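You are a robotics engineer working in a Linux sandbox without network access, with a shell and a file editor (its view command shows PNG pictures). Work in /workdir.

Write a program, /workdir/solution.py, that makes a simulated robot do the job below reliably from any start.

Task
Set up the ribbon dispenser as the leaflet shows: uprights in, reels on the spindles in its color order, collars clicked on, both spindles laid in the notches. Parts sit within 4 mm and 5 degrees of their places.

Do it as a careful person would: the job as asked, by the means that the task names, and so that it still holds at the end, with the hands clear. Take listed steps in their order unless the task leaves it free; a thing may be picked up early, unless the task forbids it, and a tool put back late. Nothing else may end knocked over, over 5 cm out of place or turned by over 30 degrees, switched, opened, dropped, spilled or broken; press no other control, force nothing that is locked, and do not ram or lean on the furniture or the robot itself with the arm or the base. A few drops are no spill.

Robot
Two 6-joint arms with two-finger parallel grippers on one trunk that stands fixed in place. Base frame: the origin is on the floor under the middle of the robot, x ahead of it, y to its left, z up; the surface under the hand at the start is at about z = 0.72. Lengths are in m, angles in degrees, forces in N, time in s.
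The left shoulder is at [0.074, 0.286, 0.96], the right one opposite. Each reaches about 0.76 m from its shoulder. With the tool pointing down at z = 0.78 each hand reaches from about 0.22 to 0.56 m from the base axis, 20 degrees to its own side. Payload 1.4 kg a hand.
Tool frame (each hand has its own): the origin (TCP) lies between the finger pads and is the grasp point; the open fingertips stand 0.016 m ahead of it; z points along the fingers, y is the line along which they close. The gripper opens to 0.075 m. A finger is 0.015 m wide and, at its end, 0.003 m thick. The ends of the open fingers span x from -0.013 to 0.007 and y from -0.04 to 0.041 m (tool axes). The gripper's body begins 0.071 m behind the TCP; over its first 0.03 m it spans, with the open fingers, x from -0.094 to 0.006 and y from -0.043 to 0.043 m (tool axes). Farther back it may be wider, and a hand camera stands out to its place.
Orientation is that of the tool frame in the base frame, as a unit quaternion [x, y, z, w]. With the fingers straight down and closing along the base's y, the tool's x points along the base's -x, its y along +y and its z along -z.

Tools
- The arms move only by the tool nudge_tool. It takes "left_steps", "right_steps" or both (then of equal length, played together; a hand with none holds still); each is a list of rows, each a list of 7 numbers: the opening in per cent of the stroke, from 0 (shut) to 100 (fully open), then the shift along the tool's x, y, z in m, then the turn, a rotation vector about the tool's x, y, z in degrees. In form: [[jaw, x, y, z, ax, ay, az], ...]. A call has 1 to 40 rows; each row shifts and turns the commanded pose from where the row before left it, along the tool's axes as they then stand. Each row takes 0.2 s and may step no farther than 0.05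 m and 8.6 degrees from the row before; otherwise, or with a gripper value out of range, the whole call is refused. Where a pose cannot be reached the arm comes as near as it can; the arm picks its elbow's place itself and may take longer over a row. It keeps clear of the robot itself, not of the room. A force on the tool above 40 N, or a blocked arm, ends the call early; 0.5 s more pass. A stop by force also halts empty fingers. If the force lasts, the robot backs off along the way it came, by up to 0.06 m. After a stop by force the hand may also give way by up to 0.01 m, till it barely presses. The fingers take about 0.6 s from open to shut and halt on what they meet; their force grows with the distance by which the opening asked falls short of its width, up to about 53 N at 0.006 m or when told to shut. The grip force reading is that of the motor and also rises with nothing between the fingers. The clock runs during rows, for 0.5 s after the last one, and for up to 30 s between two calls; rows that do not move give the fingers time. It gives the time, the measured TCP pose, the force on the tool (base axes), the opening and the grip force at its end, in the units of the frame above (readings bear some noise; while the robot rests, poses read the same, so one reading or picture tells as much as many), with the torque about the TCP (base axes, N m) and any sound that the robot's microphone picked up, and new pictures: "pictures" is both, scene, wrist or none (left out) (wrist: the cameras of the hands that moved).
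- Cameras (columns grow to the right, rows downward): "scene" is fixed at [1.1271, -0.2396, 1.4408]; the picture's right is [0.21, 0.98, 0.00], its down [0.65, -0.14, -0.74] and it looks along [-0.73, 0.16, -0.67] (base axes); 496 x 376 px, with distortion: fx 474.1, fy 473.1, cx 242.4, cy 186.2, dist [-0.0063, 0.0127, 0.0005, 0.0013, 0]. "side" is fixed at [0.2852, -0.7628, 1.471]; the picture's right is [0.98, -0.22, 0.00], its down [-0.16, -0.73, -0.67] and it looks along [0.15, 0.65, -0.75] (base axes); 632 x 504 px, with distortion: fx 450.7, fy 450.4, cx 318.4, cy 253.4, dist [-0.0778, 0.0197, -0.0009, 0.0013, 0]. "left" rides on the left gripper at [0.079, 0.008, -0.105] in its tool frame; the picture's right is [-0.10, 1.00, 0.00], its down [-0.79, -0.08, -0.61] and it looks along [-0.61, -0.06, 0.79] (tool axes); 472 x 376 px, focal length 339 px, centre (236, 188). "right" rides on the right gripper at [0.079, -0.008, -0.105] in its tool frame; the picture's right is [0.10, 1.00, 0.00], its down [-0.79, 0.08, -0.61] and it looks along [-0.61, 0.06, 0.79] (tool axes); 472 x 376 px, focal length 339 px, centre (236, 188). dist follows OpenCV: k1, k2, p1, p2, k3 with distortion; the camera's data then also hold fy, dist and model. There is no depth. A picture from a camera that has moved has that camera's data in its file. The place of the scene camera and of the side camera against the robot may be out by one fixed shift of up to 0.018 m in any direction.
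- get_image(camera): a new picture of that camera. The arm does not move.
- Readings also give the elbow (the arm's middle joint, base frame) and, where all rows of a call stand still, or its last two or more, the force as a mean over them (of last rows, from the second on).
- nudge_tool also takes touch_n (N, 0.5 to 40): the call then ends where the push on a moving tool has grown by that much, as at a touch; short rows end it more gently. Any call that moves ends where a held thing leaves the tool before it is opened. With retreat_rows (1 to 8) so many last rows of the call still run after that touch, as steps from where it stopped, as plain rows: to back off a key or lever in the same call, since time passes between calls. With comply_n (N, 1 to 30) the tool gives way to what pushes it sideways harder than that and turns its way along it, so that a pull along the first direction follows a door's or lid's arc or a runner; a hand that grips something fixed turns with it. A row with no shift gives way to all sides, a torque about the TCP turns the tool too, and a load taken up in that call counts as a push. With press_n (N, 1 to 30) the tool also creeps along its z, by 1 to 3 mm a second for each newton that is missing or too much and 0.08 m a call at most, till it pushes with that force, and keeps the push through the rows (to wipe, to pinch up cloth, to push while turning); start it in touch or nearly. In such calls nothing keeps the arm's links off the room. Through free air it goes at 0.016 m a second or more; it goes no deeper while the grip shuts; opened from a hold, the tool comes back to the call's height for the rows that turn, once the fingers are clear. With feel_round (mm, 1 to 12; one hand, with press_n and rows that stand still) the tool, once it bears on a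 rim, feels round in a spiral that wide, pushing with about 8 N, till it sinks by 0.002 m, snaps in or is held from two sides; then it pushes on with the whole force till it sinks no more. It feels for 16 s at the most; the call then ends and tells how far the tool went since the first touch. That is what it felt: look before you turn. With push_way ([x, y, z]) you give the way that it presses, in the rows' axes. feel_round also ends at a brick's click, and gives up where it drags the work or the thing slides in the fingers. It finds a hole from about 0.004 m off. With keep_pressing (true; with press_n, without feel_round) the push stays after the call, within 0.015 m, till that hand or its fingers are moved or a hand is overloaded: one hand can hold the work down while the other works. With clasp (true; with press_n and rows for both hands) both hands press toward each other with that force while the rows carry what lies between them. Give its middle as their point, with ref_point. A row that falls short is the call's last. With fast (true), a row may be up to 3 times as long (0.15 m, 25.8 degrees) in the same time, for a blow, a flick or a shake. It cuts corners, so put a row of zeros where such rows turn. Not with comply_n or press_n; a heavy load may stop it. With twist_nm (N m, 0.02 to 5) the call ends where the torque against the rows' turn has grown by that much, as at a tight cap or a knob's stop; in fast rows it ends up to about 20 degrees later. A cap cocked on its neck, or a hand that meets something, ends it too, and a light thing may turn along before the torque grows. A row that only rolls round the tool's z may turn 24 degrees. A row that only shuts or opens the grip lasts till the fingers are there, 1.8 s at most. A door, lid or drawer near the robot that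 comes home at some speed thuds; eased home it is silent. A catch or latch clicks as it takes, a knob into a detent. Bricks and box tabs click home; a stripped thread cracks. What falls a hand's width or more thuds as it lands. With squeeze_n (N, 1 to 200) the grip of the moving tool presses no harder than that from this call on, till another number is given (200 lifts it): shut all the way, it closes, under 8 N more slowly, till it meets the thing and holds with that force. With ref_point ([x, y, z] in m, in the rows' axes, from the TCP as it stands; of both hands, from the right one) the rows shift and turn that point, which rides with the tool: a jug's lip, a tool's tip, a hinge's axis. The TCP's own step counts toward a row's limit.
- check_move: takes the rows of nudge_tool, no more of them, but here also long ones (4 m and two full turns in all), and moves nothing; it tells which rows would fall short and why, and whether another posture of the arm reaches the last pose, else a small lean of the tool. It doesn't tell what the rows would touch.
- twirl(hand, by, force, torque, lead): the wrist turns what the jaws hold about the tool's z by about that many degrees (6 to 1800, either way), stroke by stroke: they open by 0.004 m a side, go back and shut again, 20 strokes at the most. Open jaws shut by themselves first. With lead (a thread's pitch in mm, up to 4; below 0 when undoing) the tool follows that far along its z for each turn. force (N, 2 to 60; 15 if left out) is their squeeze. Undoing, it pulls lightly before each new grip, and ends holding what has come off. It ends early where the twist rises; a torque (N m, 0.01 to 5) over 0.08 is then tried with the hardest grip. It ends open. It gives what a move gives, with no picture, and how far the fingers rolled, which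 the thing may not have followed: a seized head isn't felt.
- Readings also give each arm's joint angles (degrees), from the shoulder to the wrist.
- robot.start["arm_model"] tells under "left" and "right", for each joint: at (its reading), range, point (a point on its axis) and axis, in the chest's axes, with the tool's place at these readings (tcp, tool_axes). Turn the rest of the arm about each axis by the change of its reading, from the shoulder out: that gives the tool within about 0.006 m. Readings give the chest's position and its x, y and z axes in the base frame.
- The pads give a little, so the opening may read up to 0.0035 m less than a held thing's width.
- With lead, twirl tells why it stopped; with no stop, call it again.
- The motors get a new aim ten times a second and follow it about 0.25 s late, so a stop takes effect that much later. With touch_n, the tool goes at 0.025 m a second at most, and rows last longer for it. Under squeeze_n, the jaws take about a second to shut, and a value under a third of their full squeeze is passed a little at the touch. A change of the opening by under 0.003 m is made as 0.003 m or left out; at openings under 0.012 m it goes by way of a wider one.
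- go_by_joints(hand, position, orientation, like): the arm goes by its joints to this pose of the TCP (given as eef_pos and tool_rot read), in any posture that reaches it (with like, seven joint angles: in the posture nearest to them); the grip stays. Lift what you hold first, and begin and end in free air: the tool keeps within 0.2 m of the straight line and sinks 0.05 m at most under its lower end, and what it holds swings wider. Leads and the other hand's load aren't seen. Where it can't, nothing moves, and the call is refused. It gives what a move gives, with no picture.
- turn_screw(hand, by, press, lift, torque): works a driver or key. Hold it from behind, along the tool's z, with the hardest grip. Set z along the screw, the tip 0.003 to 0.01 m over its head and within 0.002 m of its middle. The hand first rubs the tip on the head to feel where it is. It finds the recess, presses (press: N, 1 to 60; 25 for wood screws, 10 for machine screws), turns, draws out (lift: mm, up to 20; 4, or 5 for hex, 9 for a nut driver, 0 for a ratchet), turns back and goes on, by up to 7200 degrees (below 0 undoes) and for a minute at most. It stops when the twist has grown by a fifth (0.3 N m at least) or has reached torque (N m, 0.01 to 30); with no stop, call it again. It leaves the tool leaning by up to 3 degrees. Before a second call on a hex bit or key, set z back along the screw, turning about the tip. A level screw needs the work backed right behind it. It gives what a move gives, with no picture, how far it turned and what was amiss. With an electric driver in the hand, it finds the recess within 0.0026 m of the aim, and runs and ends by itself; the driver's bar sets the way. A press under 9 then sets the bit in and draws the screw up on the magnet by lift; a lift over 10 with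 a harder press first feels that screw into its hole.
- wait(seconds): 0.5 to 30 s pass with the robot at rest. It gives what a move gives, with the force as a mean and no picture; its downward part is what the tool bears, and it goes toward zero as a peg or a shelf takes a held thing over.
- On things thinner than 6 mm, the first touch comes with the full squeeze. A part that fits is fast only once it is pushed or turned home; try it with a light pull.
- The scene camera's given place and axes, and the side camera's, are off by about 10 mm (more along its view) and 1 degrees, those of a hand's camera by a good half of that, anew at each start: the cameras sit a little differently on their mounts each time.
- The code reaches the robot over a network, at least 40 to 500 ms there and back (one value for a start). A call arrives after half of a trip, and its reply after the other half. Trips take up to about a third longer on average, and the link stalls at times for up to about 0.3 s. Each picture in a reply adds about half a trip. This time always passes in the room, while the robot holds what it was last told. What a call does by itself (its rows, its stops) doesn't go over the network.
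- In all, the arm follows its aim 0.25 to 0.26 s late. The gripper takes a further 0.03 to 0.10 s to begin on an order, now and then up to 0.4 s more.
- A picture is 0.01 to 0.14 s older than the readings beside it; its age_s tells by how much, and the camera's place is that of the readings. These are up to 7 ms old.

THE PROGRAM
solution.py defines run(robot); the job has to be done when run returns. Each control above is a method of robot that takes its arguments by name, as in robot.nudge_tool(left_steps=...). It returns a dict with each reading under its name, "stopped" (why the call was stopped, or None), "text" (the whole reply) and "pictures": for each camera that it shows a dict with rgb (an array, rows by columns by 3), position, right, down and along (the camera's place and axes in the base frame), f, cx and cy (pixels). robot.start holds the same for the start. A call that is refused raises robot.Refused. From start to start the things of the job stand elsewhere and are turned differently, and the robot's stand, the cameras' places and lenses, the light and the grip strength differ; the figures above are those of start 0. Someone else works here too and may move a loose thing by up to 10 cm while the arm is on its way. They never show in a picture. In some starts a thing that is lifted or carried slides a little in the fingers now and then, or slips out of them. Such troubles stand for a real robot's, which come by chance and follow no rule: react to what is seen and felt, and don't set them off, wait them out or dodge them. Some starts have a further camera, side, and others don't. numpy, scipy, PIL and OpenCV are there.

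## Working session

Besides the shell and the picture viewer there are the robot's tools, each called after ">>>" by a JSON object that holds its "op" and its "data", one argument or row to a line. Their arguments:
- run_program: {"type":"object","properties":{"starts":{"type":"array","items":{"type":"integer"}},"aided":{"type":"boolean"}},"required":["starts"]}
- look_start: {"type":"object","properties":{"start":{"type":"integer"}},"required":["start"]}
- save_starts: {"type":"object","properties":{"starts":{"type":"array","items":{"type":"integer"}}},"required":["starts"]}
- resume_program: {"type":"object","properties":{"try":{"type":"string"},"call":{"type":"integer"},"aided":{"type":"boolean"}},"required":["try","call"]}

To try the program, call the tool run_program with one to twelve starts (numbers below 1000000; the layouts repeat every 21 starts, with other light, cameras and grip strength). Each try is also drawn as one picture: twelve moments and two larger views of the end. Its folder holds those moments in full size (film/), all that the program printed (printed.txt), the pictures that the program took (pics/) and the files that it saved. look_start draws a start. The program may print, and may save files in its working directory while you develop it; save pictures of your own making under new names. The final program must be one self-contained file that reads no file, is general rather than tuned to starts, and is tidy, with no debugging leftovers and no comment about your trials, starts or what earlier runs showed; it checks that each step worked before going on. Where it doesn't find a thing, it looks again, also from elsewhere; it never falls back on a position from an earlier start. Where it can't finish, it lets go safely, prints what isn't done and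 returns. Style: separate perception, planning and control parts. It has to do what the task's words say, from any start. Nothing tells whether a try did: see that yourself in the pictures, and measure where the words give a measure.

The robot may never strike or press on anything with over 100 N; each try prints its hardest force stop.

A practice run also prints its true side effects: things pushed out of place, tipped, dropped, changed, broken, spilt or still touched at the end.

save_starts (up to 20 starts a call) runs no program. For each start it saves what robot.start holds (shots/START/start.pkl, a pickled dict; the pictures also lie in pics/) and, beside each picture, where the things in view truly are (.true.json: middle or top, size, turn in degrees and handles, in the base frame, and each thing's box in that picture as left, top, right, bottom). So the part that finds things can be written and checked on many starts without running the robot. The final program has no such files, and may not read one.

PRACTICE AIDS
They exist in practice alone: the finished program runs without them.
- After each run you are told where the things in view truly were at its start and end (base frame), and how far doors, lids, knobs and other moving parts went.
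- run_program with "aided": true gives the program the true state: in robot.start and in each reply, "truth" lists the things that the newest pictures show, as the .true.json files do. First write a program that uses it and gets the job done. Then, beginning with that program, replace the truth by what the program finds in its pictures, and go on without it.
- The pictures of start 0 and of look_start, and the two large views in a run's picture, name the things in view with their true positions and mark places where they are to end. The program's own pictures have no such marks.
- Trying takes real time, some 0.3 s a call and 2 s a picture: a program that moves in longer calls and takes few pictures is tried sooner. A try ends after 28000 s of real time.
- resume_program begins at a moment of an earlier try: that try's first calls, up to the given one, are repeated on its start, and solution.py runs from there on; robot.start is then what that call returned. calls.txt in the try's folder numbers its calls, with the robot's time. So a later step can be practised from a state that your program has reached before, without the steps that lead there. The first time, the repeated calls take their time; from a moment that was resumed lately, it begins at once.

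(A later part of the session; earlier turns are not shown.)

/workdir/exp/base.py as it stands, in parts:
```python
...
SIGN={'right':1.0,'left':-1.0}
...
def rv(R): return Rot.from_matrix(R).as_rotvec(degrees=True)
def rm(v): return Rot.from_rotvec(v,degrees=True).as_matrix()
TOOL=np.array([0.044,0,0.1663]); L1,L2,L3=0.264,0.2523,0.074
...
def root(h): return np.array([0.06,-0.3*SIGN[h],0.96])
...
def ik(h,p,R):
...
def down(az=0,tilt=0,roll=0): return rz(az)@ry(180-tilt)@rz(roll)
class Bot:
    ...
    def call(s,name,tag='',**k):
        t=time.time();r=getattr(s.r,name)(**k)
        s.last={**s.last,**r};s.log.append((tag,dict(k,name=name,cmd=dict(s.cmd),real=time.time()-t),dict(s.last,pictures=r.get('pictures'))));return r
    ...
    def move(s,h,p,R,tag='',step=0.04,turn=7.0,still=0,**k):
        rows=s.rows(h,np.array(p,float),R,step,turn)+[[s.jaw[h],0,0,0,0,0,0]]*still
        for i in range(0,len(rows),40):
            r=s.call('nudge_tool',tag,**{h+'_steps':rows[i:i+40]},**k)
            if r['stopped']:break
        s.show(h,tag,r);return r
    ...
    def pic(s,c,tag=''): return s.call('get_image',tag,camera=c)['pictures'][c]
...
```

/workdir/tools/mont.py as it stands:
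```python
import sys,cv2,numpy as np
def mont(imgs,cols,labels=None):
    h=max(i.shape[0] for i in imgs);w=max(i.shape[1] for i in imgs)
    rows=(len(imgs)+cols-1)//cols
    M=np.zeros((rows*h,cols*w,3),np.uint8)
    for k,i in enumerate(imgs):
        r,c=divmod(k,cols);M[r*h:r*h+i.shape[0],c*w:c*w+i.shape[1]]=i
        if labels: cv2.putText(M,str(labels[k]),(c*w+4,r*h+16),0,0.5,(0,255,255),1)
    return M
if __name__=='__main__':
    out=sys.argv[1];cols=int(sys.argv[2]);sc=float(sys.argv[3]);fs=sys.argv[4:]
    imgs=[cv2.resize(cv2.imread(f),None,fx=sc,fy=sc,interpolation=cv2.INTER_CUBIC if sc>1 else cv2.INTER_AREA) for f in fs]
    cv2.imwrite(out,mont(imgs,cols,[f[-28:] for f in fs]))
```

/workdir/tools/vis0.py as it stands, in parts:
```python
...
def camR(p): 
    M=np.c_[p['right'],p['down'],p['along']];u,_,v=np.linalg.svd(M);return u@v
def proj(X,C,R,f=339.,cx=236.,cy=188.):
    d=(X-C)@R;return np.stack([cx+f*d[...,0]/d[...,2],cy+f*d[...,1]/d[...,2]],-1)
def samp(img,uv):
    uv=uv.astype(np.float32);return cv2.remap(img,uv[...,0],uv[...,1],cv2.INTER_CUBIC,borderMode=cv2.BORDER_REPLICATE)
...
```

```bash
cd /workdir; cat >> tools/vis0.py <<'E'
def c_(a):return np.cos(np.radians(a))
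def s_(a):return np.sin(np.radians(a))
def rx(a):return np.array([[1,0,0],[0,c_(a),-s_(a)],[0,s_(a),c_(a)]])
def ry(a):return np.array([[c_(a),0,s_(a)],[0,1,0],[-s_(a),0,c_(a)]])
def rz(a):return np.array([[c_(a),-s_(a),0],[s_(a),c_(a),0],[0,0,1]])
def chain(h,q):
    s=SIGN[h];A=rz(s*q[0]);ez=np.array([0,0,1.]);n=A[:,1]
    p1=root(h)+A[:,0]*0.02;p2=p1+A@ry(q[1])@ez*L1;p3=p2+A@ry(q[1]+q[2]-13.755)@ez*L2;B=A@ry(q[1:4].sum());W=p3+B@ez*L3
    R=B@rx(s*(q[4]-90))@rz(s*q[5])
    return np.array([root(h),p1,p2,p3,W,W]),np.array([s*ez,n,n,n,s*B[:,0],s*R[:,2]]),W+R@TOOL,R
def grav(h,q):
    P,A,t,R=chain(h,q);ms=[(1,1.4,(P[1]+P[2])/2),(2,1.0,(P[2]+P[3])/2),(3,0.5,(P[3]+P[4])/2),(4,0.4,P[4]),(5,0.7,P[4]+R@[0.012,0,0.08])]
    return np.array([sum(A[j]@np.cross(c-P[j],[0,0,-9.81*m]) for l,m,c in ms if l>=j) for j in range(6)])
E
cat > tools/cal2.py <<'E'
from vis0 import *
run=sys.argv[1];L=pickle.load(open(run+'/log.pkl','rb'));h='right'
T=np.array([t['centre'] for t in L[0][2]['truth'] if t['name']=='satin reel']);T[:,2]=0.746
L=[l for l in L if l[0]=='cal']
mx=np.percentile([l[2]['pictures'][h]['rgb'][...,0].astype(float)-l[2]['pictures'][h]['rgb'][...,2] for l in L],60,axis=0)
free=cv2.erode((mx>mx[:100].mean()*0.6).astype(np.uint8),np.ones((9,9)),borderValue=0).astype(np.float32)
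yy,xx=np.mgrid[-32:33,-32:33];rr=np.hypot(xx,yy);tpl=(((rr>7.6)&(rr<13))|((rr>25)&(rr<29))).astype(np.float32);tpl=cv2.GaussianBlur(tpl,(0,0),1.5)
def back(P,C,R,z=0.746):
    d=np.c_[(P-[235.5,187.5])/339,np.ones(len(P))]@R.T;return C+d*((z-C[2])/d[:,2])[:,None]
D=[]
for tag,k,r in L:
    p=r['pictures'][h];C=p['position'];R=camR(p);img=cv2.GaussianBlur(p['rgb'].astype(np.float32),(0,0),0.6).min(2)
    gx,gy=np.mgrid[0.15:0.75:0.001,-0.45:0.2:0.001];G=np.stack([gx,gy,gx*0+0.746],-1);uv=proj(G,C,R,339,235.5,187.5)
    rect=samp(img,uv)*(cv2.remap(free,*uv.astype(np.float32).transpose(2,0,1),0)>0.5)+np.random.rand(*gx.shape).astype(np.float32)
    m=cv2.matchTemplate(rect,tpl,cv2.TM_CCOEFF_NORMED);pk=np.argwhere((m==cv2.dilate(m,np.ones((31,31))))&(m>0.52))+32
    obs={}
    for i,j in pk:
        dd=np.linalg.norm(T-G[i,j],axis=1)
        if dd.min()<0.045:obs[dd.argmin()]=uv[i,j]
    if len(obs)<2:continue
    x=least_squares(lambda x:np.concatenate([proj(T[k],C+x[:3]*1e-3,rm(x[3:6])@R,339,235.5,187.5)-P for k,P in obs.items()]+[x[:3]*0.05]),np.zeros(6)).x
    for reach in (3,1.8,1.5):
        Cc,Rr=C+x[:3]*1e-3,rm(x[3:6])@R;P=[];K=[];RR=[]
        for kk in range(10):
            for rad,sg in ((13,-1),(25,1),(29,-1)):
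                if kk==2 and rad!=29:continue
                t=np.linspace(0,2*np.pi,40,endpoint=False);u=np.c_[np.cos(t),np.sin(t),0*t];o=np.arange(-reach-.6,reach+.61,0.05)
                U=proj(T[kk]+u[:,None]*(rad+o)[None,:,None]*1e-3,Cc,Rr,339,235.5,187.5);pr=samp(img,U);g=(pr[:,24:]-pr[:,:-24])*sg;i=g.argmax(1)
                Q=U[np.arange(40),i+12];ok=(cv2.remap(free,*Q[None].astype(np.float32).transpose(2,0,1),0)[0]>0.5)&(i>0)&(i<g.shape[1]-1)&(g.max(1)>8)&((T[kk]-Cc)@Rr[:,2]>0.05)
                P+=list(Q[ok]);K+=[kk]*ok.sum();RR+=[rad]*ok.sum()
        P,K,RR=map(np.array,(P,K,RR))
        s=least_squares(lambda x:np.linalg.norm(back(P,C+x[:3]*1e-3,rm(x[3:6])@R)-T[K],axis=1)*1e3-RR,x,loss='cauchy',f_scale=0.6);x=s.x
    q=np.delete(r[h+'_joint angles'],2);tp=np.array(r[h+'_eef_pos']);tR=Rot.from_quat(r[h+'_tool_rot']).as_matrix()
    ok=abs(s.fun)<1
    if ok.mean()>0.9:D.append(dict(P=P[ok],K=K[ok],RR=RR[ok],C=C,R=R,q=q,tp=tp,tR=tR,x=x,qc=ik(h,*k['cmd'][h])))
print(len(D))
pickle.dump((D,T),open(run+'/D.pkl','wb'))
E
cat > tools/cal3.py <<'E'
from vis0 import *
h='right'
for run in sys.argv[1:]:
  D,T=pickle.load(open(run+'/D.pkl','rb'));cols={};rhs=[]
  for n,d in enumerate(D):
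    def f(e):  # e: tcp shift mm, world rot deg about tcp, f, cx, cy, k
        E=rm(e[3:6]);C=d['tp']+e[:3]*1e-3+E@(d['C']-d['tp']);u=(d['P']-[235.5,187.5]-e[7:9])/(339+e[6]);u=u*(1-e[9]*.01*(u**2).sum(1))[:,None]
        v=np.c_[u,np.ones(len(u))]@(E@d['R']).T;X=C+v*((0.746-C[2])/v[:,2])[:,None]-T[d['K']];return np.linalg.norm(X,axis=1)*1e3-d['RR'],X
    x=d['x'];e=np.r_[(d['C']+x[:3]*1e-3+rm(x[3:6])@(d['tp']-d['C'])-d['tp'])*1e3,x[3:6],0,0,0,0];r0,X=f(e)
    J=np.array([(f(e+1e-3*v)[0]-r0)/1e-3 for v in np.eye(10)]).T;rhs.append(J@e-r0)
    P,A,t,R=chain(h,d['q']);Jq=J[:,:6]@np.r_[np.cross(A,t-P).T*17.453,A.T];tau=grav(h,d['q']);N=len(r0)
    lm=np.zeros((N,10,2));lm[np.arange(N),d['K']]=-X[:,:2]/np.linalg.norm(X,axis=1)[:,None]
    fr=np.zeros((N,len(D),6));fr[:,n]=J[:,:6]
    c=dict(off=Jq,mr=J[:,3:6]@R,mt=J[:,:3]@R,rad=np.array([d['RR']==v for v in (13,25,29)]).T*1.,lm=lm.reshape(N,20),f=J[:,6:7],c=J[:,7:9],k=J[:,9:],comp=Jq*tau,sg=Jq*np.tanh(tau/[1,.3,.3,.1,.1,.01]),sd=Jq*np.tanh((d['qc']-d['q'])/.15),gain=Jq*(d['q']-[0,0,100,60,90,0])/100,bt=J[:,:3],wr=J[:,3:6],len=J[:,:3]@((P[2:5]-P[1:4])/np.array([L1,L2,L3])[:,None]).T,free=fr.reshape(N,-1),offr=J[:,3:6]@A.T,offp=J[:,:3]@np.cross(A,t-P).T*17.453)
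    for k,v in c.items():cols.setdefault(k,[]).append(v)
  cols={k:np.concatenate(v) for k,v in cols.items()};rhs=np.concatenate(rhs);print(run)
  for ex in [['free'],['free','f','c','k'],[],['wr','bt'],['off'],['off','wr'],['off','bt'],['off','wr','bt'],['offr','offp'],['off','wr','comp'],['off','wr','sg'],['off','wr','sd'],['off','wr','gain'],['off','wr','len'],['off','wr','comp','sg'],['off','wr','comp','sg','sd','bt']]:
    on=['mr','mt','rad','lm']+ex;A=np.hstack([cols[k] for k in on]);w=np.concatenate([[30 if k=='lm' else 0.3]*cols[k].shape[1] for k in on])
    x=np.linalg.solve(A.T@A+np.diag(w),A.T@rhs);o=dict(zip(on,np.split(x,np.cumsum([cols[k].shape[1] for k in on]))))
    print(ex,(A@x-rhs).std().round(3),{k:o[k].round(2).tolist() for k in on if k not in('lm','free','rad')})
E
for r in runs/005_start20 runs/005_start4; do python3 tools/cal2.py $r & done; wait; python3 tools/cal3.py runs/005_start20 runs/005_start4
```

```text
13
59
runs/005_start20
['free'] 0.196 {'mr': [0.22, -0.71, 2.6], 'mt': [4.98, 1.94, 5.52]}
['free', 'f', 'c', 'k'] 0.196 {'mr': [0.22, -0.72, 2.6], 'mt': [5.11, 1.93, 5.29], 'f': [0.28], 'c': [-0.01, 0.06], 'k': [0.03]}
[] 2.052 {'mr': [-0.16, -0.62, 2.91], 'mt': [6.45, 1.62, 4.12]}
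['wr', 'bt'] 1.35 {'mr': [0.25, -0.08, 2.22], 'mt': [4.01, 2.62, 2.1], 'wr': [1.02, -0.87, -0.93], 'bt': [-1.34, -3.42, -2.87]}
['off'] 1.186 {'mr': [0.48, -0.49, 0.83], 'mt': [6.25, 1.37, 2.57], 'off': [-0.61, -0.35, 0.59, -0.8, -0.63, 1.89]}
['off', 'wr'] 1.03 {'mr': [0.28, -0.2, 1.13], 'mt': [4.43, 0.65, 2.36], 'off': [-0.53, 0.1, 0.42, -0.61, -0.79, 1.63], 'wr': [-0.15, -0.77, 0.07]}
['off', 'bt'] 1.143 {'mr': [0.5, -0.44, 0.83], 'mt': [6.27, 1.4, 2.6], 'off': [0.2, -0.1, 1.07, -1.47, -0.63, 1.91], 'bt': [1.26, -6.13, 3.8]}
['off', 'wr', 'bt'] 1.026 {'mr': [0.3, -0.18, 1.1], 'mt': [4.43, 0.72, 2.34], 'off': [0.08, 0.1, 0.48, -0.69, -0.76, 1.66], 'wr': [-0.08, -0.76, 0.03], 'bt': [-0.11, -4.98, 0.36]}
['offr', 'offp'] 1.157 {'mr': [0.41, -0.41, 1.39], 'mt': [5.71, 1.5, 2.48], 'offr': [-0.54, -0.21, -0.21, -0.21, -0.53, 1.39], 'offp': [-0.68, -0.13, 0.41, -0.43, -0.98, 1.15]}
['off', 'wr', 'comp'] 0.927 {'mr': [0.39, -0.17, 1.01], 'mt': [4.54, 0.93, 4.82], 'off': [-0.52, -0.94, 1.22, -0.44, -0.78, 1.72], 'wr': [-0.22, -0.58, 0.09], 'comp': [0.0, 0.06, -0.12, 0.6, 0.55, 2.94]}
['off', 'wr', 'sg'] 0.958 {'mr': [0.3, -0.23, 1.12], 'mt': [4.6, 0.7, 3.79], 'off': [-0.55, -0.01, 0.08, -0.31, -0.83, 1.66], 'wr': [-0.19, -0.8, 0.12], 'sg': [0.0, 0.07, 0.08, 0.08, 0.06, 0.12]}
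['off', 'wr', 'sd'] 0.989 {'mr': [0.3, -0.17, 1.11], 'mt': [4.38, 0.71, 2.0], 'off': [-0.51, 0.19, 0.37, -0.61, -0.79, 1.65], 'wr': [-0.14, -0.78, 0.07], 'sd': [-0.05, -0.01, 0.01, 0.01, 0.04, -0.09]}
['off', 'wr', 'gain'] 0.947 {'mr': [0.33, -0.3, 1.04], 'mt': [4.05, 0.82, 2.45], 'off': [-0.32, 0.23, 0.75, -1.13, -0.76, 1.67], 'wr': [-0.29, -0.43, 0.01], 'gain': [-0.89, -0.47, -0.73, -0.69, 0.1, -0.13]}
['off', 'wr', 'len'] 0.962 {'mr': [0.32, -0.3, 1.1], 'mt': [4.95, 0.74, 3.16], 'off': [-0.48, 0.27, 0.63, -1.17, -0.79, 1.67], 'wr': [-0.33, -0.49, 0.02], 'len': [0.09, -1.82, -2.24]}
['off', 'wr', 'comp', 'sg'] 0.902 {'mr': [0.38, -0.18, 1.06], 'mt': [4.54, 0.87, 4.44], 'off': [-0.55, -0.45, 0.61, -0.49, -0.83, 1.73], 'wr': [-0.27, -0.57, 0.15], 'comp': [0.0, 0.06, -0.11, 0.4, -0.27, 2.14], 'sg': [0.0, -0.45, 0.61, 0.06, 0.15, -0.0]}
['off', 'wr', 'comp', 'sg', 'sd', 'bt'] 0.855 {'mr': [0.44, -0.16, 1.01], 'mt': [4.75, 1.01, 4.95], 'off': [0.04, -0.31, 0.53, -0.66, -0.81, 1.78], 'wr': [-0.2, -0.61, 0.12], 'comp': [0.0, 0.05, -0.09, 0.4, -0.1, 1.08], 'sg': [0.0, -0.28, 0.53, 0.07, 0.17, -0.0], 'sd': [-0.04, -0.01, 0.03, 0.03, 0.04, -0.06], 'bt': [0.83, -4.36, 2.12]}
runs/005_start4
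['free'] 0.236 {'mr': [2.58, -0.74, -0.7], 'mt': [-9.33, 2.26, 3.29]}
['free', 'f', 'c', 'k'] 0.236 {'mr': [2.53, -0.82, -0.73], 'mt': [-8.29, 2.25, 1.72], 'f': [2.25], 'c': [0.23, 0.52], 'k': [0.13]}
[] 4.238 {'mr': [3.05, -1.14, 1.48], 'mt': [-6.92, 9.82, 6.67]}
['wr', 'bt'] 1.71 {'mr': [1.08, -0.42, 3.94], 'mt': [-9.36, 3.16, 0.94], 'wr': [-2.72, -2.65, 4.59], 'bt': [-1.17, 1.06, -2.81]}
['off'] 1.054 {'mr': [0.43, -0.6, -1.13], 'mt': [-7.01, 3.68, -0.99], 'off': [1.52, 0.57, 0.11, -1.72, 3.43, 1.7]}
['off', 'wr'] 0.962 {'mr': [0.37, -0.72, -0.83], 'mt': [-6.83, 3.03, -0.31], 'off': [1.63, 0.89, -0.36, -1.23, 2.98, 1.5], 'wr': [-0.79, -0.41, -0.01]}
['off', 'bt'] 0.831 {'mr': [0.22, -0.41, -1.16], 'mt': [-7.49, 3.36, -1.06], 'off': [0.94, -0.39, -0.69, -0.78, 3.6, 1.42], 'bt': [-5.53, 4.29, -9.21]}
['off', 'wr', 'bt'] 0.725 {'mr': [0.16, -0.39, -1.14], 'mt': [-7.6, 2.74, -0.36], 'off': [1.26, 0.28, -0.71, -1.15, 3.27, 0.96], 'wr': [-0.49, -0.52, -0.77], 'bt': [-7.13, 2.6, -4.86]}
['offr', 'offp'] 0.869 {'mr': [0.13, -0.6, 0.24], 'mt': [-7.45, 1.82, -1.72], 'offr': [1.27, -0.5, -0.5, -0.5, 3.94, 0.24], 'offp': [1.41, 0.89, 0.03, -1.03, 2.14, 1.4]}
['off', 'wr', 'comp'] 0.667 {'mr': [0.48, -0.07, -0.94], 'mt': [-8.96, 2.93, 7.33], 'off': [1.2, -1.92, 6.19, -0.39, 2.89, 1.31], 'wr': [0.04, -0.9, 0.0], 'comp': [0.0, 0.15, -1.19, 2.6, 2.25, -0.49]}
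['off', 'wr', 'sg'] 0.835 {'mr': [0.38, -0.58, -0.7], 'mt': [-7.52, 3.08, 3.72], 'off': [1.45, 0.34, -0.35, -0.46, 3.08, 1.67], 'wr': [-0.26, -0.88, 0.51], 'sg': [0.0, 0.34, -0.35, 0.17, 0.19, 0.15]}
['off', 'wr', 'sd'] 0.91 {'mr': [0.14, -0.81, -0.36], 'mt': [-6.99, 2.22, 0.19], 'off': [1.78, 1.03, -0.49, -0.96, 3.16, 1.35], 'wr': [-0.54, -0.79, 0.21], 'sd': [-0.11, -0.02, 0.05, 0.01, -0.07, 0.01]}
['off', 'wr', 'gain'] 0.741 {'mr': [0.42, -0.07, -0.95], 'mt': [-9.57, 2.72, 1.81], 'off': [1.38, -2.25, 3.17, -3.55, 3.0, 1.14], 'wr': [-0.29, 0.49, -0.27], 'gain': [-0.12, 0.2, -2.23, -3.29, -0.27, -0.04]}
['off', 'wr', 'len'] 0.742 {'mr': [0.22, -0.13, -0.94], 'mt': [-9.23, 2.37, 0.62], 'off': [1.5, 0.02, 1.72, -4.52, 3.08, 0.88], 'wr': [-0.39, 0.55, -0.64], 'len': [-6.44, -7.42, -9.51]}
['off', 'wr', 'comp', 'sg'] 0.608 {'mr': [0.41, -0.07, -1.11], 'mt': [-9.08, 3.01, 6.11], 'off': [1.34, -1.12, 3.37, -1.07, 3.14, 1.21], 'wr': [0.19, -0.71, -0.37], 'comp': [0.0, 0.15, -1.17, 2.18, -1.19, 1.74], 'sg': [0.0, -1.12, 3.37, 0.12, 0.47, -0.11]}
['off', 'wr', 'comp', 'sg', 'sd', 'bt'] 0.407 {'mr': [0.04, -0.07, -1.16], 'mt': [-8.98, 2.8, 3.44], 'off': [1.43, -0.33, 1.27, -1.54, 4.02, 0.99], 'wr': [0.63, -0.57, -0.89], 'comp': [0.0, 0.04, -0.46, 1.24, -3.78, 0.76], 'sg': [0.0, -0.33, 1.27, 0.1, 0.73, -0.13], 'sd': [-0.16, 0.01, 0.04, 0.01, -0.02, 0.12], 'bt': [-6.31, 3.11, -1.05]}
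```

```bash
cd /workdir; python3 -c "import matplotlib; print(matplotlib.__version__)"; cat > tools/cal4.py <<'E'
src=open('tools/cal3.py').read().split("  for ex in")[0];exec(src)
on=['mr','mt','rad','lm','off','free'];A=np.hstack([cols[k] for k in on]);w=np.concatenate([([1,1,1,10,10,10]*len(D) if k=='free' else [30 if k=='lm' else 0.3]*cols[k].shape[1]) for k in on])
x=np.linalg.solve(A.T@A+np.diag(w*0.1),A.T@rhs);o=dict(zip(on,np.split(x,np.cumsum([cols[k].shape[1] for k in on]))))
F=o['free'].reshape(-1,6);Q=np.array([d['q'] for d in D]);E=[]
for d,f in zip(D,F):
    P,A,t,R=chain(h,d['q']);E.append(np.linalg.solve(np.r_[np.cross(A,t-P).T*17.453,A.T],f))
E=np.array(E);print(F.std(0),E.std(0));ok=np.array([len(set(d['K']))>=4 for d in D])
TAU=np.array([grav(h,q) for q in Q]);DQ=np.array([d['qc']-d['q'] for d in D]);ims=[];lab=[]
def sc(x,y):
    im=np.full((170,230,3),60,np.uint8)
    for a,b in zip((x-x.min())/(np.ptp(x)+1e-9),(y-y.min())/np.ptp(y)):cv2.circle(im,(int(8+a*214),int(162-b*140)),2,(255,255,255),-1)
    im[0]=im[:,0]=0;return im
for nm,X in (('q',Q),('tau',TAU),('dq',DQ),('n',np.arange(len(D))[:,None]*np.ones(6))):
    for j in range(6):ims.append(sc(X[ok,j],E[ok,j]));lab.append('%s%d %.1f..%.1f e%.2f'%(nm,j,X[ok,j].min(),X[ok,j].max(),np.ptp(E[ok,j])))
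cv2.imwrite('v/a.png',mont(ims,6,lab))
E
python3 tools/cal4.py runs/005_start20
```

```text
runs/005_start20
[0.9784 0.7455 1.4283 0.3173 0.1763 0.1604] [0.2513 0.156  0.4566 0.3589 0.3595 0.3114]Traceback (most recent call last):
  File "<string>", line 1, in <module>
    import matplotlib; print(matplotlib.__version__)
    ^^^^^^^^^^^^^^^^^
ModuleNotFoundError: No module named 'matplotlib'
```

View /workdir/v/a.png

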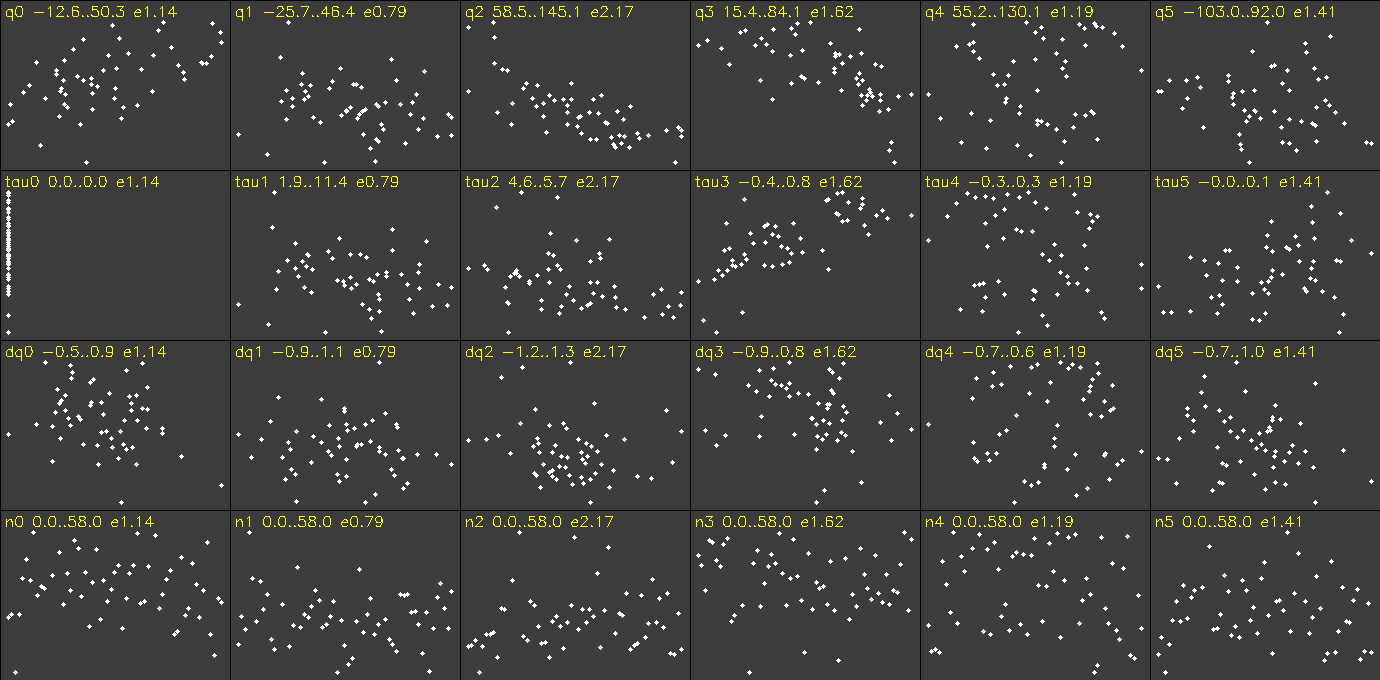

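```bash
cd /workdir; python3 - <<'E'
s=open('tools/cal2.py').read()
s=s.replace("for tag,k,r in L:\n","prev=None;play=np.zeros(6)\nfor tag,k,r in L:\n    cur=k['cmd'][h]\n    if prev:\n        w=rv(prev[1].T@cur[1]);qs=np.array([ik(h,prev[0]+(cur[0]-prev[0])*t,prev[1]@rm(w*t)) for t in np.linspace(0,1,30)])\n        for dq in np.diff(qs,axis=0):play=np.clip(play+dq/0.8,-1,1)\n    prev=cur\n")
s=s.replace("x=x,qc","x=x,play=play,qc").replace("ok.mean()>0.9","ok.mean()>0.8")
open('tools/cal2.py','w').write(s)
s=open('tools/cal3.py').read()
s=s.replace("c=dict(off","""Bs=[np.eye(3),rz(d['q'][0]),rz(d['q'][0])@ry(d['q'][1]),rz(d['q'][0])@ry(d['q'][1:3].sum()-13.755),rz(d['q'][0])@ry(d['q'][1:4].sum()),R@rz(-d['q'][5])]
    c=dict(geot=np.hstack([J[:,:3]@B for B in Bs]),geor=np.hstack([J[:,:6]@np.r_[np.cross(B.T,t-p).T*17.453,B] for B,p in zip(Bs,P)]),dir=Jq*d['play'],sin=np.c_[Jq*s_(d['q']),Jq*c_(d['q'])],sin2=np.c_[Jq*s_(2*d['q']),Jq*c_(2*d['q'])],off""")
s=s[:s.index("  for ex in")]+"  for ex in [['off']+e.split() for e in ['dir','dir sg','dir comp','dir sg comp','dir sg comp gain','dir sg comp bt wr','dir sg comp sin','dir sg comp sin2','dir sg comp geot','dir sg comp geor','dir sg comp geor geot','dir sg comp geor geot gain','dir sg comp geor geot sin sin2']]:\n"+s[s.index("    on=['mr'"):].replace("'rad')","'rad','mr','mt','sin','sin2','geot','geor')")
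open('tools/cal3.py','w').write(s)
E
for r in runs/005_start20 runs/005_start4; do python3 tools/cal2.py $r & done; wait; python3 tools/cal3.py runs/005_start20 runs/005_start4 | tr -d "' "
```

```text
29
59
runs/005_start20
[off,dir]0.999{off:[-0.58,-0.08,0.39,-0.81,-0.61,1.92],dir:[-0.13,-0.0,-0.01,-0.03,0.03,-0.03]}
[off,dir,sg]0.932{off:[-0.59,-0.02,0.1,-0.7,-0.61,1.92],dir:[-0.13,0.0,0.01,-0.02,0.02,0.01],sg:[0.0,0.03,0.1,0.06,-0.02,0.14]}
[off,dir,comp]0.862{off:[-0.57,-1.17,1.22,-0.86,-0.6,1.96],dir:[-0.12,-0.01,0.01,-0.01,0.01,-0.03],comp:[0.0,0.07,-0.07,0.52,0.28,2.06]}
[off,dir,sg,comp]0.836{off:[-0.57,-0.54,0.61,-0.89,-0.6,1.96],dir:[-0.12,-0.02,0.01,-0.01,0.02,-0.03],sg:[0.0,-0.58,0.61,0.04,0.16,0.1],comp:[0.0,0.07,-0.07,0.38,-0.59,-2.07]}
[off,dir,sg,comp,gain]0.778{off:[-0.52,-0.57,1.08,-1.32,-0.59,1.96],dir:[-0.1,-0.02,0.0,-0.02,0.01,-0.05],sg:[0.0,-0.59,1.08,0.03,0.15,0.06],comp:[0.0,0.11,-0.22,0.86,1.41,-1.43],gain:[-0.28,-0.47,0.23,1.08,2.15,0.03]}
[off,dir,sg,comp,bt,wr]0.722{off:[0.11,-0.17,0.25,-0.51,-0.75,1.74],dir:[-0.13,-0.01,0.01,-0.01,0.01,-0.03],sg:[0.0,-0.16,0.25,0.08,0.12,0.08],comp:[0.0,0.04,-0.03,0.26,-0.04,-2.16],bt:[0.28,-4.68,1.03],wr:[-0.2,-0.6,0.01]}
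[off,dir,sg,comp,sin]0.744{off:[-0.13,-0.83,1.5,-2.26,-0.09,2.05],dir:[-0.1,-0.02,-0.0,-0.01,0.01,-0.07],sg:[0.0,-0.86,1.5,-0.02,0.15,0.0],comp:[0.0,0.17,-0.36,1.12,1.37,0.68]}
[off,dir,sg,comp,sin2]0.742{off:[-0.48,-0.34,1.03,-1.54,-0.47,1.98],dir:[-0.09,-0.02,-0.0,-0.01,0.01,-0.08],sg:[0.0,-0.36,1.03,-0.01,0.21,-0.03],comp:[0.0,0.02,-0.19,0.94,0.45,1.51]}
[off,dir,sg,comp,geot]0.694{off:[0.06,-0.09,0.18,-0.54,-0.44,1.8],dir:[-0.11,-0.03,-0.0,-0.01,-0.0,-0.01],sg:[0.0,-0.07,0.18,0.06,0.11,0.05],comp:[0.0,0.03,-0.1,0.22,-0.67,0.59]}
[off,dir,sg,comp,geor]0.502{off:[0.72,-0.11,0.3,-0.8,-0.3,1.08],dir:[-0.1,-0.0,0.01,-0.01,-0.0,0.0],sg:[0.0,-0.1,0.3,0.09,0.14,0.02],comp:[0.0,0.08,0.03,0.32,0.4,1.46]}
[off,dir,sg,comp,geor,geot]0.475{off:[0.0,0.11,0.3,-0.27,-0.3,1.07],dir:[-0.11,-0.01,0.01,-0.01,-0.01,-0.0],sg:[0.0,0.12,0.3,0.09,0.13,0.05],comp:[0.0,0.05,-0.08,0.35,0.36,0.63]}
[off,dir,sg,comp,geor,geot,gain]0.468{off:[-0.0,0.07,0.35,-0.27,-0.29,1.07],dir:[-0.11,-0.0,0.0,-0.01,-0.01,-0.02],sg:[0.0,0.06,0.35,0.09,0.13,0.04],comp:[0.0,0.07,-0.11,0.16,0.37,1.54],gain:[0.12,-0.95,-0.69,-0.73,0.06,0.09]}
[off,dir,sg,comp,geor,geot,sin,sin2]0.408{off:[2.94,2.52,-0.31,-1.1,-1.78,1.1],dir:[-0.1,-0.0,-0.0,-0.01,-0.0,-0.04],sg:[0.0,2.51,-0.31,0.02,0.06,-0.02],comp:[0.0,0.19,-0.33,1.12,1.49,2.17]}
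runs/005_start4
[off,dir]0.877{off:[1.47,0.22,0.01,-1.66,3.27,1.27],dir:[-0.12,-0.01,-0.03,-0.01,-0.04,0.07]}
[off,dir,sg]0.826{off:[1.45,0.06,-0.16,-1.28,3.27,1.26],dir:[-0.12,-0.02,-0.03,-0.01,-0.04,0.11],sg:[0.0,0.13,-0.16,0.05,0.1,0.15]}
[off,dir,comp]0.662{off:[1.52,-2.01,1.33,-1.99,3.29,1.23],dir:[-0.11,-0.0,-0.02,-0.0,-0.03,0.02],comp:[0.0,0.12,-0.03,0.69,1.16,0.55]}
[off,dir,sg,comp]0.607{off:[1.51,-0.94,0.51,-2.15,3.31,1.16],dir:[-0.12,-0.0,-0.02,-0.02,-0.03,0.01],sg:[0.0,-0.96,0.51,0.14,0.1,0.04],comp:[0.0,0.11,0.06,0.1,0.48,-1.7]}
[off,dir,sg,comp,gain]0.574{off:[1.41,-0.7,1.07,-2.61,3.29,1.15],dir:[-0.12,-0.01,-0.02,-0.02,-0.04,-0.01],sg:[0.0,-0.72,1.07,0.1,0.09,0.07],comp:[0.0,-0.01,-0.06,0.42,1.65,-0.86],gain:[0.59,1.28,-0.23,0.39,1.65,0.05]}
[off,dir,sg,comp,bt,wr]0.524{off:[1.18,-0.24,0.05,-1.67,3.38,0.91],dir:[-0.13,-0.0,-0.01,-0.03,-0.03,-0.02],sg:[0.0,-0.25,0.05,0.13,0.06,0.07],comp:[0.0,0.04,0.01,0.07,0.47,-3.59],bt:[-6.39,1.87,0.28],wr:[0.11,-0.45,-0.19]}
[off,dir,sg,comp,sin]0.553{off:[1.76,-1.72,1.94,-4.6,3.21,1.11],dir:[-0.12,-0.0,-0.02,-0.0,-0.03,-0.03],sg:[0.0,-1.74,1.94,0.03,0.1,0.04],comp:[0.0,0.24,-0.26,0.77,1.32,0.22]}
[off,dir,sg,comp,sin2]0.554{off:[1.58,-1.02,1.24,-3.0,3.27,1.17],dir:[-0.12,-0.0,-0.02,-0.0,-0.03,-0.05],sg:[0.0,-1.04,1.24,0.04,0.13,0.04],comp:[0.0,0.09,-0.11,0.67,0.74,0.68]}
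[off,dir,sg,comp,geot]0.528{off:[1.08,-0.14,0.1,-1.91,3.47,0.9],dir:[-0.12,-0.01,-0.01,-0.03,-0.02,-0.02],sg:[0.0,-0.15,0.1,0.13,0.09,0.04],comp:[0.0,0.02,-0.05,-0.08,-0.03,-1.31]}
[off,dir,sg,comp,geor]0.59{off:[0.63,-0.77,0.41,-0.93,1.16,0.65],dir:[-0.13,-0.0,-0.01,-0.02,-0.02,0.03],sg:[0.0,-0.79,0.41,0.11,0.08,0.04],comp:[0.0,0.12,0.05,0.16,0.34,0.63]}
[off,dir,sg,comp,geor,geot]0.483{off:[0.29,0.04,0.03,-0.63,1.11,0.54],dir:[-0.13,0.0,-0.01,-0.04,-0.02,-0.0],sg:[0.0,0.04,0.03,0.14,0.08,0.04],comp:[0.0,0.03,0.01,-0.07,0.78,0.12]}
[off,dir,sg,comp,geor,geot,gain]0.482{off:[0.29,-0.08,0.08,-0.64,1.09,0.55],dir:[-0.13,0.0,-0.01,-0.05,-0.02,0.01],sg:[0.0,-0.08,0.08,0.15,0.08,0.03],comp:[0.0,0.09,-0.03,0.08,1.14,-0.1],gain:[-0.09,-0.55,0.32,0.36,0.39,-0.05]}
[off,dir,sg,comp,geor,geot,sin,sin2]0.415{off:[0.31,0.69,0.22,-0.68,1.04,0.51],dir:[-0.13,-0.0,-0.01,-0.04,-0.02,-0.04],sg:[0.0,0.68,0.22,0.08,-0.0,-0.02],comp:[0.0,0.73,-0.28,0.69,2.22,3.17]}
```

```bash
cd /workdir
cat > exp/e3.py <<'E'
def main(b):
    b.show=lambda *a:0
    b.move('left',[0.50,0.33,0.90],down(0,12),'park')
    b.move('right',[0.45,-0.02,0.86],down(30,5),'park')
    for j in (100,80,60,40,20,0,100):
        b.jaw={h:j for h in SIGN}
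        b.call('nudge_tool','fing',left_steps=[[j,0,0,0,0,0,0]]*3,right_steps=[[j,0,0,0,0,0,0]]*3,pictures='wrist')
    if abs(b.log[0][2]['truth'][1]['centre'][0]-0.277)>0.0005: return
    def look(h,tgt,dist,az,tilt,side,roll,tag='obj'):
        R=down(az,tilt)@rx(side)@rz(roll);al=R@np.array([-0.42,0.04*SIGN[h],0.9]);p=np.array(tgt)-al*dist-R@np.array([0.079,-0.008*SIGN[h],-0.105])
        if ik(h,p,R) is None or p[2]<0.79: print('no',tgt,p);return
        b.move(h,p,R,tag,still=1,pictures='wrist')
    b.move('right',[0.40,-0.2,0.92],down(0,15),'park')
    for a in [([0.42,0.26,0.74],0.35,-10,0,0,0),([0.33,0.31,0.76],0.3,0,-10,0,0),([0.32,0.31,0.77],0.28,0,-25,0,0),([0.30,0.30,0.77],0.28,0,0,20,60),([0.30,0.30,0.77],0.28,0,0,-20,-60),([0.28,0.31,0.77],0.26,0,10,0,0),([0.42,0.23,0.745],0.2,-10,0,0,0),([0.48,0.2,0.745],0.25,-10,20,0,0),([0.55,0.37,0.73],0.25,0,15,0,80),([0.55,0.37,0.73],0.19,0,15,0,80),([0.55,0.3,0.73],0.33,0,15,0,0),([0.5,0.1,0.74],0.3,-25,5,0,0),([0.5,0.11,0.74],0.19,-25,10,0,-50)]:
        look('left',*a)
    b.move('left',[0.40,0.22,0.92],down(-10,15),'park')
    look('right',[0.5,0.03,0.74],0.33,30,5,0,0)
    b.move('right',[0.40,-0.12,0.86],down(0,0),'park')
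    look('left',[0.42,-0.12,0.95],0.42,-60,60,0,0,'grip')
    look('left',[0.42,-0.12,0.95],0.36,-55,65,0,0,'grip')
    for az in (30,75,120,-30,-60):
        b.move('right',[0.40,-0.12,0.86],down(az,0),'park');b.pic('left','grip')
    b.pic('side','grip');b.pic('scene','grip')
E
cat exp/base.py exp/e3.py > solution.py
```

```text
(no output)
```

>>> {"op": "run_program", "data": {
  "starts": [3,20,11,8],
  "aided": true
}}

```text
start 3: the program ran to its end; ended at 79 s after 38 calls; force stops 0; side effects: none; picture: runs/006_start3/film.png
truly, at the start (base frame, m): ribbon dispenser base middle [0.5, 0.03, 0.731], turned -90.0 degrees; notched upright middle [0.277, 0.314, 0.765], turned -92.0 degrees; notched upright middle [0.321, 0.313, 0.765], turned -92.0 degrees; ribbon spindle middle [0.553, 0.369, 0.731], turned 87.0 degrees; satin reel middle [0.289, 0.024, 0.733], turned -151.0 degrees; satin reel middle [0.435, -0.131, 0.733], turned 175.0 degrees; satin reel middle [0.656, 0.055, 0.733], turned -73.0 degrees; satin reel middle [0.299, -0.074, 0.733], turned -17.0 degrees; satin reel middle [0.654, -0.192, 0.733], turned 176.0 degrees; ribbon spindle middle [0.653, 0.198, 0.731], turned 17.0 degrees; satin reel middle [0.651, -0.051, 0.733], turned 142.0 degrees; satin reel middle [0.284, -0.367, 0.733], turned 157.0 degrees; satin reel middle [0.41, -0.228, 0.733], turned -19.0 degrees; satin reel middle [0.339, 0.178, 0.733], turned 173.0 degrees; satin reel middle [0.262, -0.192, 0.733], turned -111.0 degrees; spindle collar middle [0.331, -0.221, 0.726], turned -101.0 degrees
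truly, at the end (base frame, m): ribbon dispenser base middle [0.5, 0.03, 0.731], turned -90.0 degrees; notched upright middle [0.277, 0.314, 0.765], turned -92.0 degrees; notched upright middle [0.321, 0.313, 0.765], turned -92.0 degrees; ribbon spindle middle [0.553, 0.369, 0.731], turned 87.0 degrees; satin reel middle [0.289, 0.024, 0.733], turned -151.0 degrees; satin reel middle [0.435, -0.131, 0.733], turned 175.0 degrees; satin reel middle [0.656, 0.055, 0.733], turned -73.0 degrees; satin reel middle [0.299, -0.074, 0.733], turned -17.0 degrees; satin reel middle [0.654, -0.192, 0.733], turned 176.0 degrees; ribbon spindle middle [0.653, 0.198, 0.731], turned 17.0 degrees; satin reel middle [0.651, -0.051, 0.733], turned 142.0 degrees; satin reel middle [0.284, -0.367, 0.733], turned 157.0 degrees; satin reel middle [0.41, -0.228, 0.733], turned -19.0 degrees; satin reel middle [0.339, 0.178, 0.733], turned 173.0 degrees; satin reel middle [0.262, -0.192, 0.733], turned -111.0 degrees; spindle collar middle [0.331, -0.221, 0.726], turned -101.0 degrees
no [0.32, 0.31, 0.77] [0.3471 0.3132 0.9195]
no [0.5, 0.03, 0.74] [ 0.4367 -0.0126  0.9261]

start 20: the program ran to its end; ended at 18 s after 9 calls; force stops 0; side effects: none; picture: runs/006_start20/film.png
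truly, at the start (base frame, m): ribbon dispenser base middle [0.5, -0.02, 0.731], turned -90.0 degrees; notched upright middle [0.273, 0.246, 0.765], turned -96.0 degrees; notched upright middle [0.317, 0.241, 0.765], turned -96.0 degrees; ribbon spindle middle [0.644, 0.036, 0.731], turned -151.0 degrees; satin reel middle [0.29, -0.033, 0.733], turned -106.0 degrees; satin reel middle [0.393, -0.214, 0.733], turned -167.0 degrees; satin reel middle [0.662, -0.226, 0.733], turned -155.0 degrees; satin reel middle [0.306, -0.209, 0.733], turned 84.0 degrees; satin reel middle [0.52, -0.176, 0.733], turned -89.0 degrees; ribbon spindle middle [0.66, 0.124, 0.731], turned -180.0 degrees; satin reel middle [0.531, -0.285, 0.733], turned 16.0 degrees; satin reel middle [0.341, -0.12, 0.733], turned -171.0 degrees; satin reel middle [0.411, -0.308, 0.733], turned -76.0 degrees; satin reel middle [0.305, 0.063, 0.733], turned 88.0 degrees; satin reel middle [0.3, -0.302, 0.733], turned -142.0 degrees; spindle collar middle [0.385, -0.003, 0.726], turned 18.0 degrees
truly, at the end (base frame, m): ribbon dispenser base middle [0.5, -0.02, 0.731], turned -90.0 degrees; notched upright middle [0.273, 0.246, 0.765], turned -96.0 degrees; notched upright middle [0.317, 0.241, 0.765], turned -96.0 degrees; ribbon spindle middle [0.644, 0.036, 0.731], turned -151.0 degrees; satin reel middle [0.29, -0.033, 0.733], turned -106.0 degrees; satin reel middle [0.393, -0.214, 0.733], turned -167.0 degrees; satin reel middle [0.662, -0.226, 0.733], turned -155.0 degrees; satin reel middle [0.306, -0.209, 0.733], turned 84.0 degrees; satin reel middle [0.52, -0.176, 0.733], turned -89.0 degrees; ribbon spindle middle [0.66, 0.124, 0.731], turned -180.0 degrees; satin reel middle [0.531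, -0.285, 0.733], turned 16.0 degrees; satin reel middle [0.341, -0.12, 0.733], turned -171.0 degrees; satin reel middle [0.411, -0.308, 0.733], turned -76.0 degrees; satin reel middle [0.305, 0.063, 0.733], turned 88.0 degrees; satin reel middle [0.3, -0.302, 0.733], turned -142.0 degrees; spindle collar middle [0.385, -0.003, 0.726], turned 18.0 degrees

start 11: the program ran to its end; ended at 15 s after 9 calls; force stops 0; side effects: none; picture: runs/006_start11/film.png
truly, at the start (base frame, m): ribbon dispenser base middle [0.479, -0.016, 0.731], turned -92.0 degrees; notched upright middle [0.229, 0.211, 0.765], turned -95.0 degrees; notched upright middle [0.273, 0.206, 0.765], turned -95.0 degrees; ribbon spindle middle [0.6, 0.032, 0.741], turned -152.0 degrees; satin reel middle [0.329, 0.036, 0.733], turned 37.0 degrees; satin reel middle [0.225, -0.082, 0.733], turned 176.0 degrees; satin reel middle [0.538, -0.214, 0.733], turned 103.0 degrees; satin reel middle [0.24, -0.212, 0.733], turned -126.0 degrees; satin reel middle [0.367, -0.319, 0.733], turned -73.0 degrees; ribbon spindle middle [0.526, 0.229, 0.731], turned -87.0 degrees; satin reel middle [0.453, -0.288, 0.733], turned -94.0 degrees; satin reel middle [0.312, -0.086, 0.733], turned 171.0 degrees; satin reel middle [0.256, -0.461, 0.733], turned -117.0 degrees; satin reel middle [0.226, 0.032, 0.733], turned -110.0 degrees; satin reel middle [0.275, -0.339, 0.733], turned -73.0 degrees; spindle collar middle [0.394, -0.209, 0.726], turned 167.0 degrees
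truly, at the end (base frame, m): ribbon dispenser base middle [0.479, -0.016, 0.731], turned -92.0 degrees; notched upright middle [0.229, 0.211, 0.765], turned -95.0 degrees; notched upright middle [0.273, 0.206, 0.765], turned -95.0 degrees; ribbon spindle middle [0.6, 0.032, 0.741], turned -152.0 degrees; satin reel middle [0.329, 0.036, 0.733], turned 37.0 degrees; satin reel middle [0.225, -0.082, 0.733], turned 176.0 degrees; satin reel middle [0.538, -0.214, 0.733], turned 103.0 degrees; satin reel middle [0.24, -0.212, 0.733], turned -126.0 degrees; satin reel middle [0.367, -0.319, 0.733], turned -73.0 degrees; ribbon spindle middle [0.526, 0.229, 0.731], turned -87.0 degrees; satin reel middle [0.453, -0.288, 0.733], turned -94.0 degrees; satin reel middle [0.312, -0.086, 0.733], turned 171.0 degrees; satin reel middle [0.256, -0.461, 0.733], turned -117.0 degrees; satin reel middle [0.275, -0.339, 0.733], turned -73.0 degrees; spindle collar middle [0.394, -0.209, 0.726], turned 167.0 degrees; spindle collar middle [0.613, -0.064, 0.726], turned 32.0 degrees

start 8: the program ran to its end; ended at 14 s after 9 calls; force stops 0; side effects: none; picture: runs/006_start8/film.png
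truly, at the start (base frame, m): ribbon dispenser base middle [0.45, 0.08, 0.731], turned -90.0 degrees; notched upright middle [0.246, 0.392, 0.765], turned -100.0 degrees; notched upright middle [0.289, 0.385, 0.765], turned -100.0 degrees; ribbon spindle middle [0.481, 0.23, 0.731], turned -95.0 degrees; satin reel middle [0.305, 0.056, 0.733], turned -128.0 degrees; satin reel middle [0.319, -0.047, 0.733], turned -101.0 degrees; satin reel middle [0.6, -0.062, 0.733], turned 144.0 degrees; satin reel middle [0.212, -0.071, 0.733], turned -42.0 degrees; satin reel middle [0.552, -0.191, 0.733], turned 160.0 degrees; ribbon spindle middle [0.628, 0.093, 0.731], turned 1.0 degrees; satin reel middle [0.36, -0.164, 0.733], turned -148.0 degrees; satin reel middle [0.211, 0.027, 0.733], turned -19.0 degrees; satin reel middle [0.252, -0.317, 0.733], turned 27.0 degrees; satin reel middle [0.269, 0.174, 0.733], turned 123.0 degrees; satin reel middle [0.264, -0.218, 0.733], turned -71.0 degrees; spindle collar middle [0.525, -0.112, 0.726], turned 175.0 degrees
truly, at the end (base frame, m): ribbon dispenser base middle [0.45, 0.08, 0.731], turned -90.0 degrees; notched upright middle [0.246, 0.392, 0.765], turned -100.0 degrees; notched upright middle [0.289, 0.385, 0.765], turned -100.0 degrees; ribbon spindle middle [0.481, 0.23, 0.731], turned -95.0 degrees; satin reel middle [0.305, 0.056, 0.733], turned -128.0 degrees; satin reel middle [0.319, -0.047, 0.733], turned -101.0 degrees; satin reel middle [0.6, -0.062, 0.733], turned 144.0 degrees; satin reel middle [0.212, -0.071, 0.733], turned -42.0 degrees; satin reel middle [0.552, -0.191, 0.733], turned 160.0 degrees; ribbon spindle middle [0.628, 0.093, 0.731], turned 1.0 degrees; satin reel middle [0.36,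 -0.164, 0.733], turned -148.0 degrees; satin reel middle [0.211, 0.027, 0.733], turned -19.0 degrees; satin reel middle [0.252, -0.317, 0.733], turned 27.0 degrees; satin reel middle [0.269, 0.174, 0.733], turned 123.0 degrees; satin reel middle [0.264, -0.218, 0.733], turned -71.0 degrees; spindle collar middle [0.525, -0.112, 0.726], turned 175.0 degrees
```

```bash
cd /workdir; cat > tools/show.py <<'E'
from vis0 import *
run,tag,cols,sc=sys.argv[1:5];L=pickle.load(open(run+'/log.pkl','rb'));ims=[];lab=[]
for i,(t,k,r) in enumerate(L):
    if (t==tag or str(i) in tag.split(',')) and r.get('pictures'):
        for c,p in r['pictures'].items(): ims.append(cv2.resize(p['rgb'][...,::-1],(int(472*float(sc)),int(376*float(sc))),interpolation=cv2.INTER_CUBIC));lab.append(f'{i} {c} {t}')
cv2.imwrite('v/'+(sys.argv[5] if len(sys.argv)>5 else 'a')+'.jpg',mont(ims,int(cols),lab))
E
python3 tools/show.py runs/006_start3 obj 4 1; python3 tools/show.py runs/006_start3 grip 3 1.1 b
```

```text
(no output)
```

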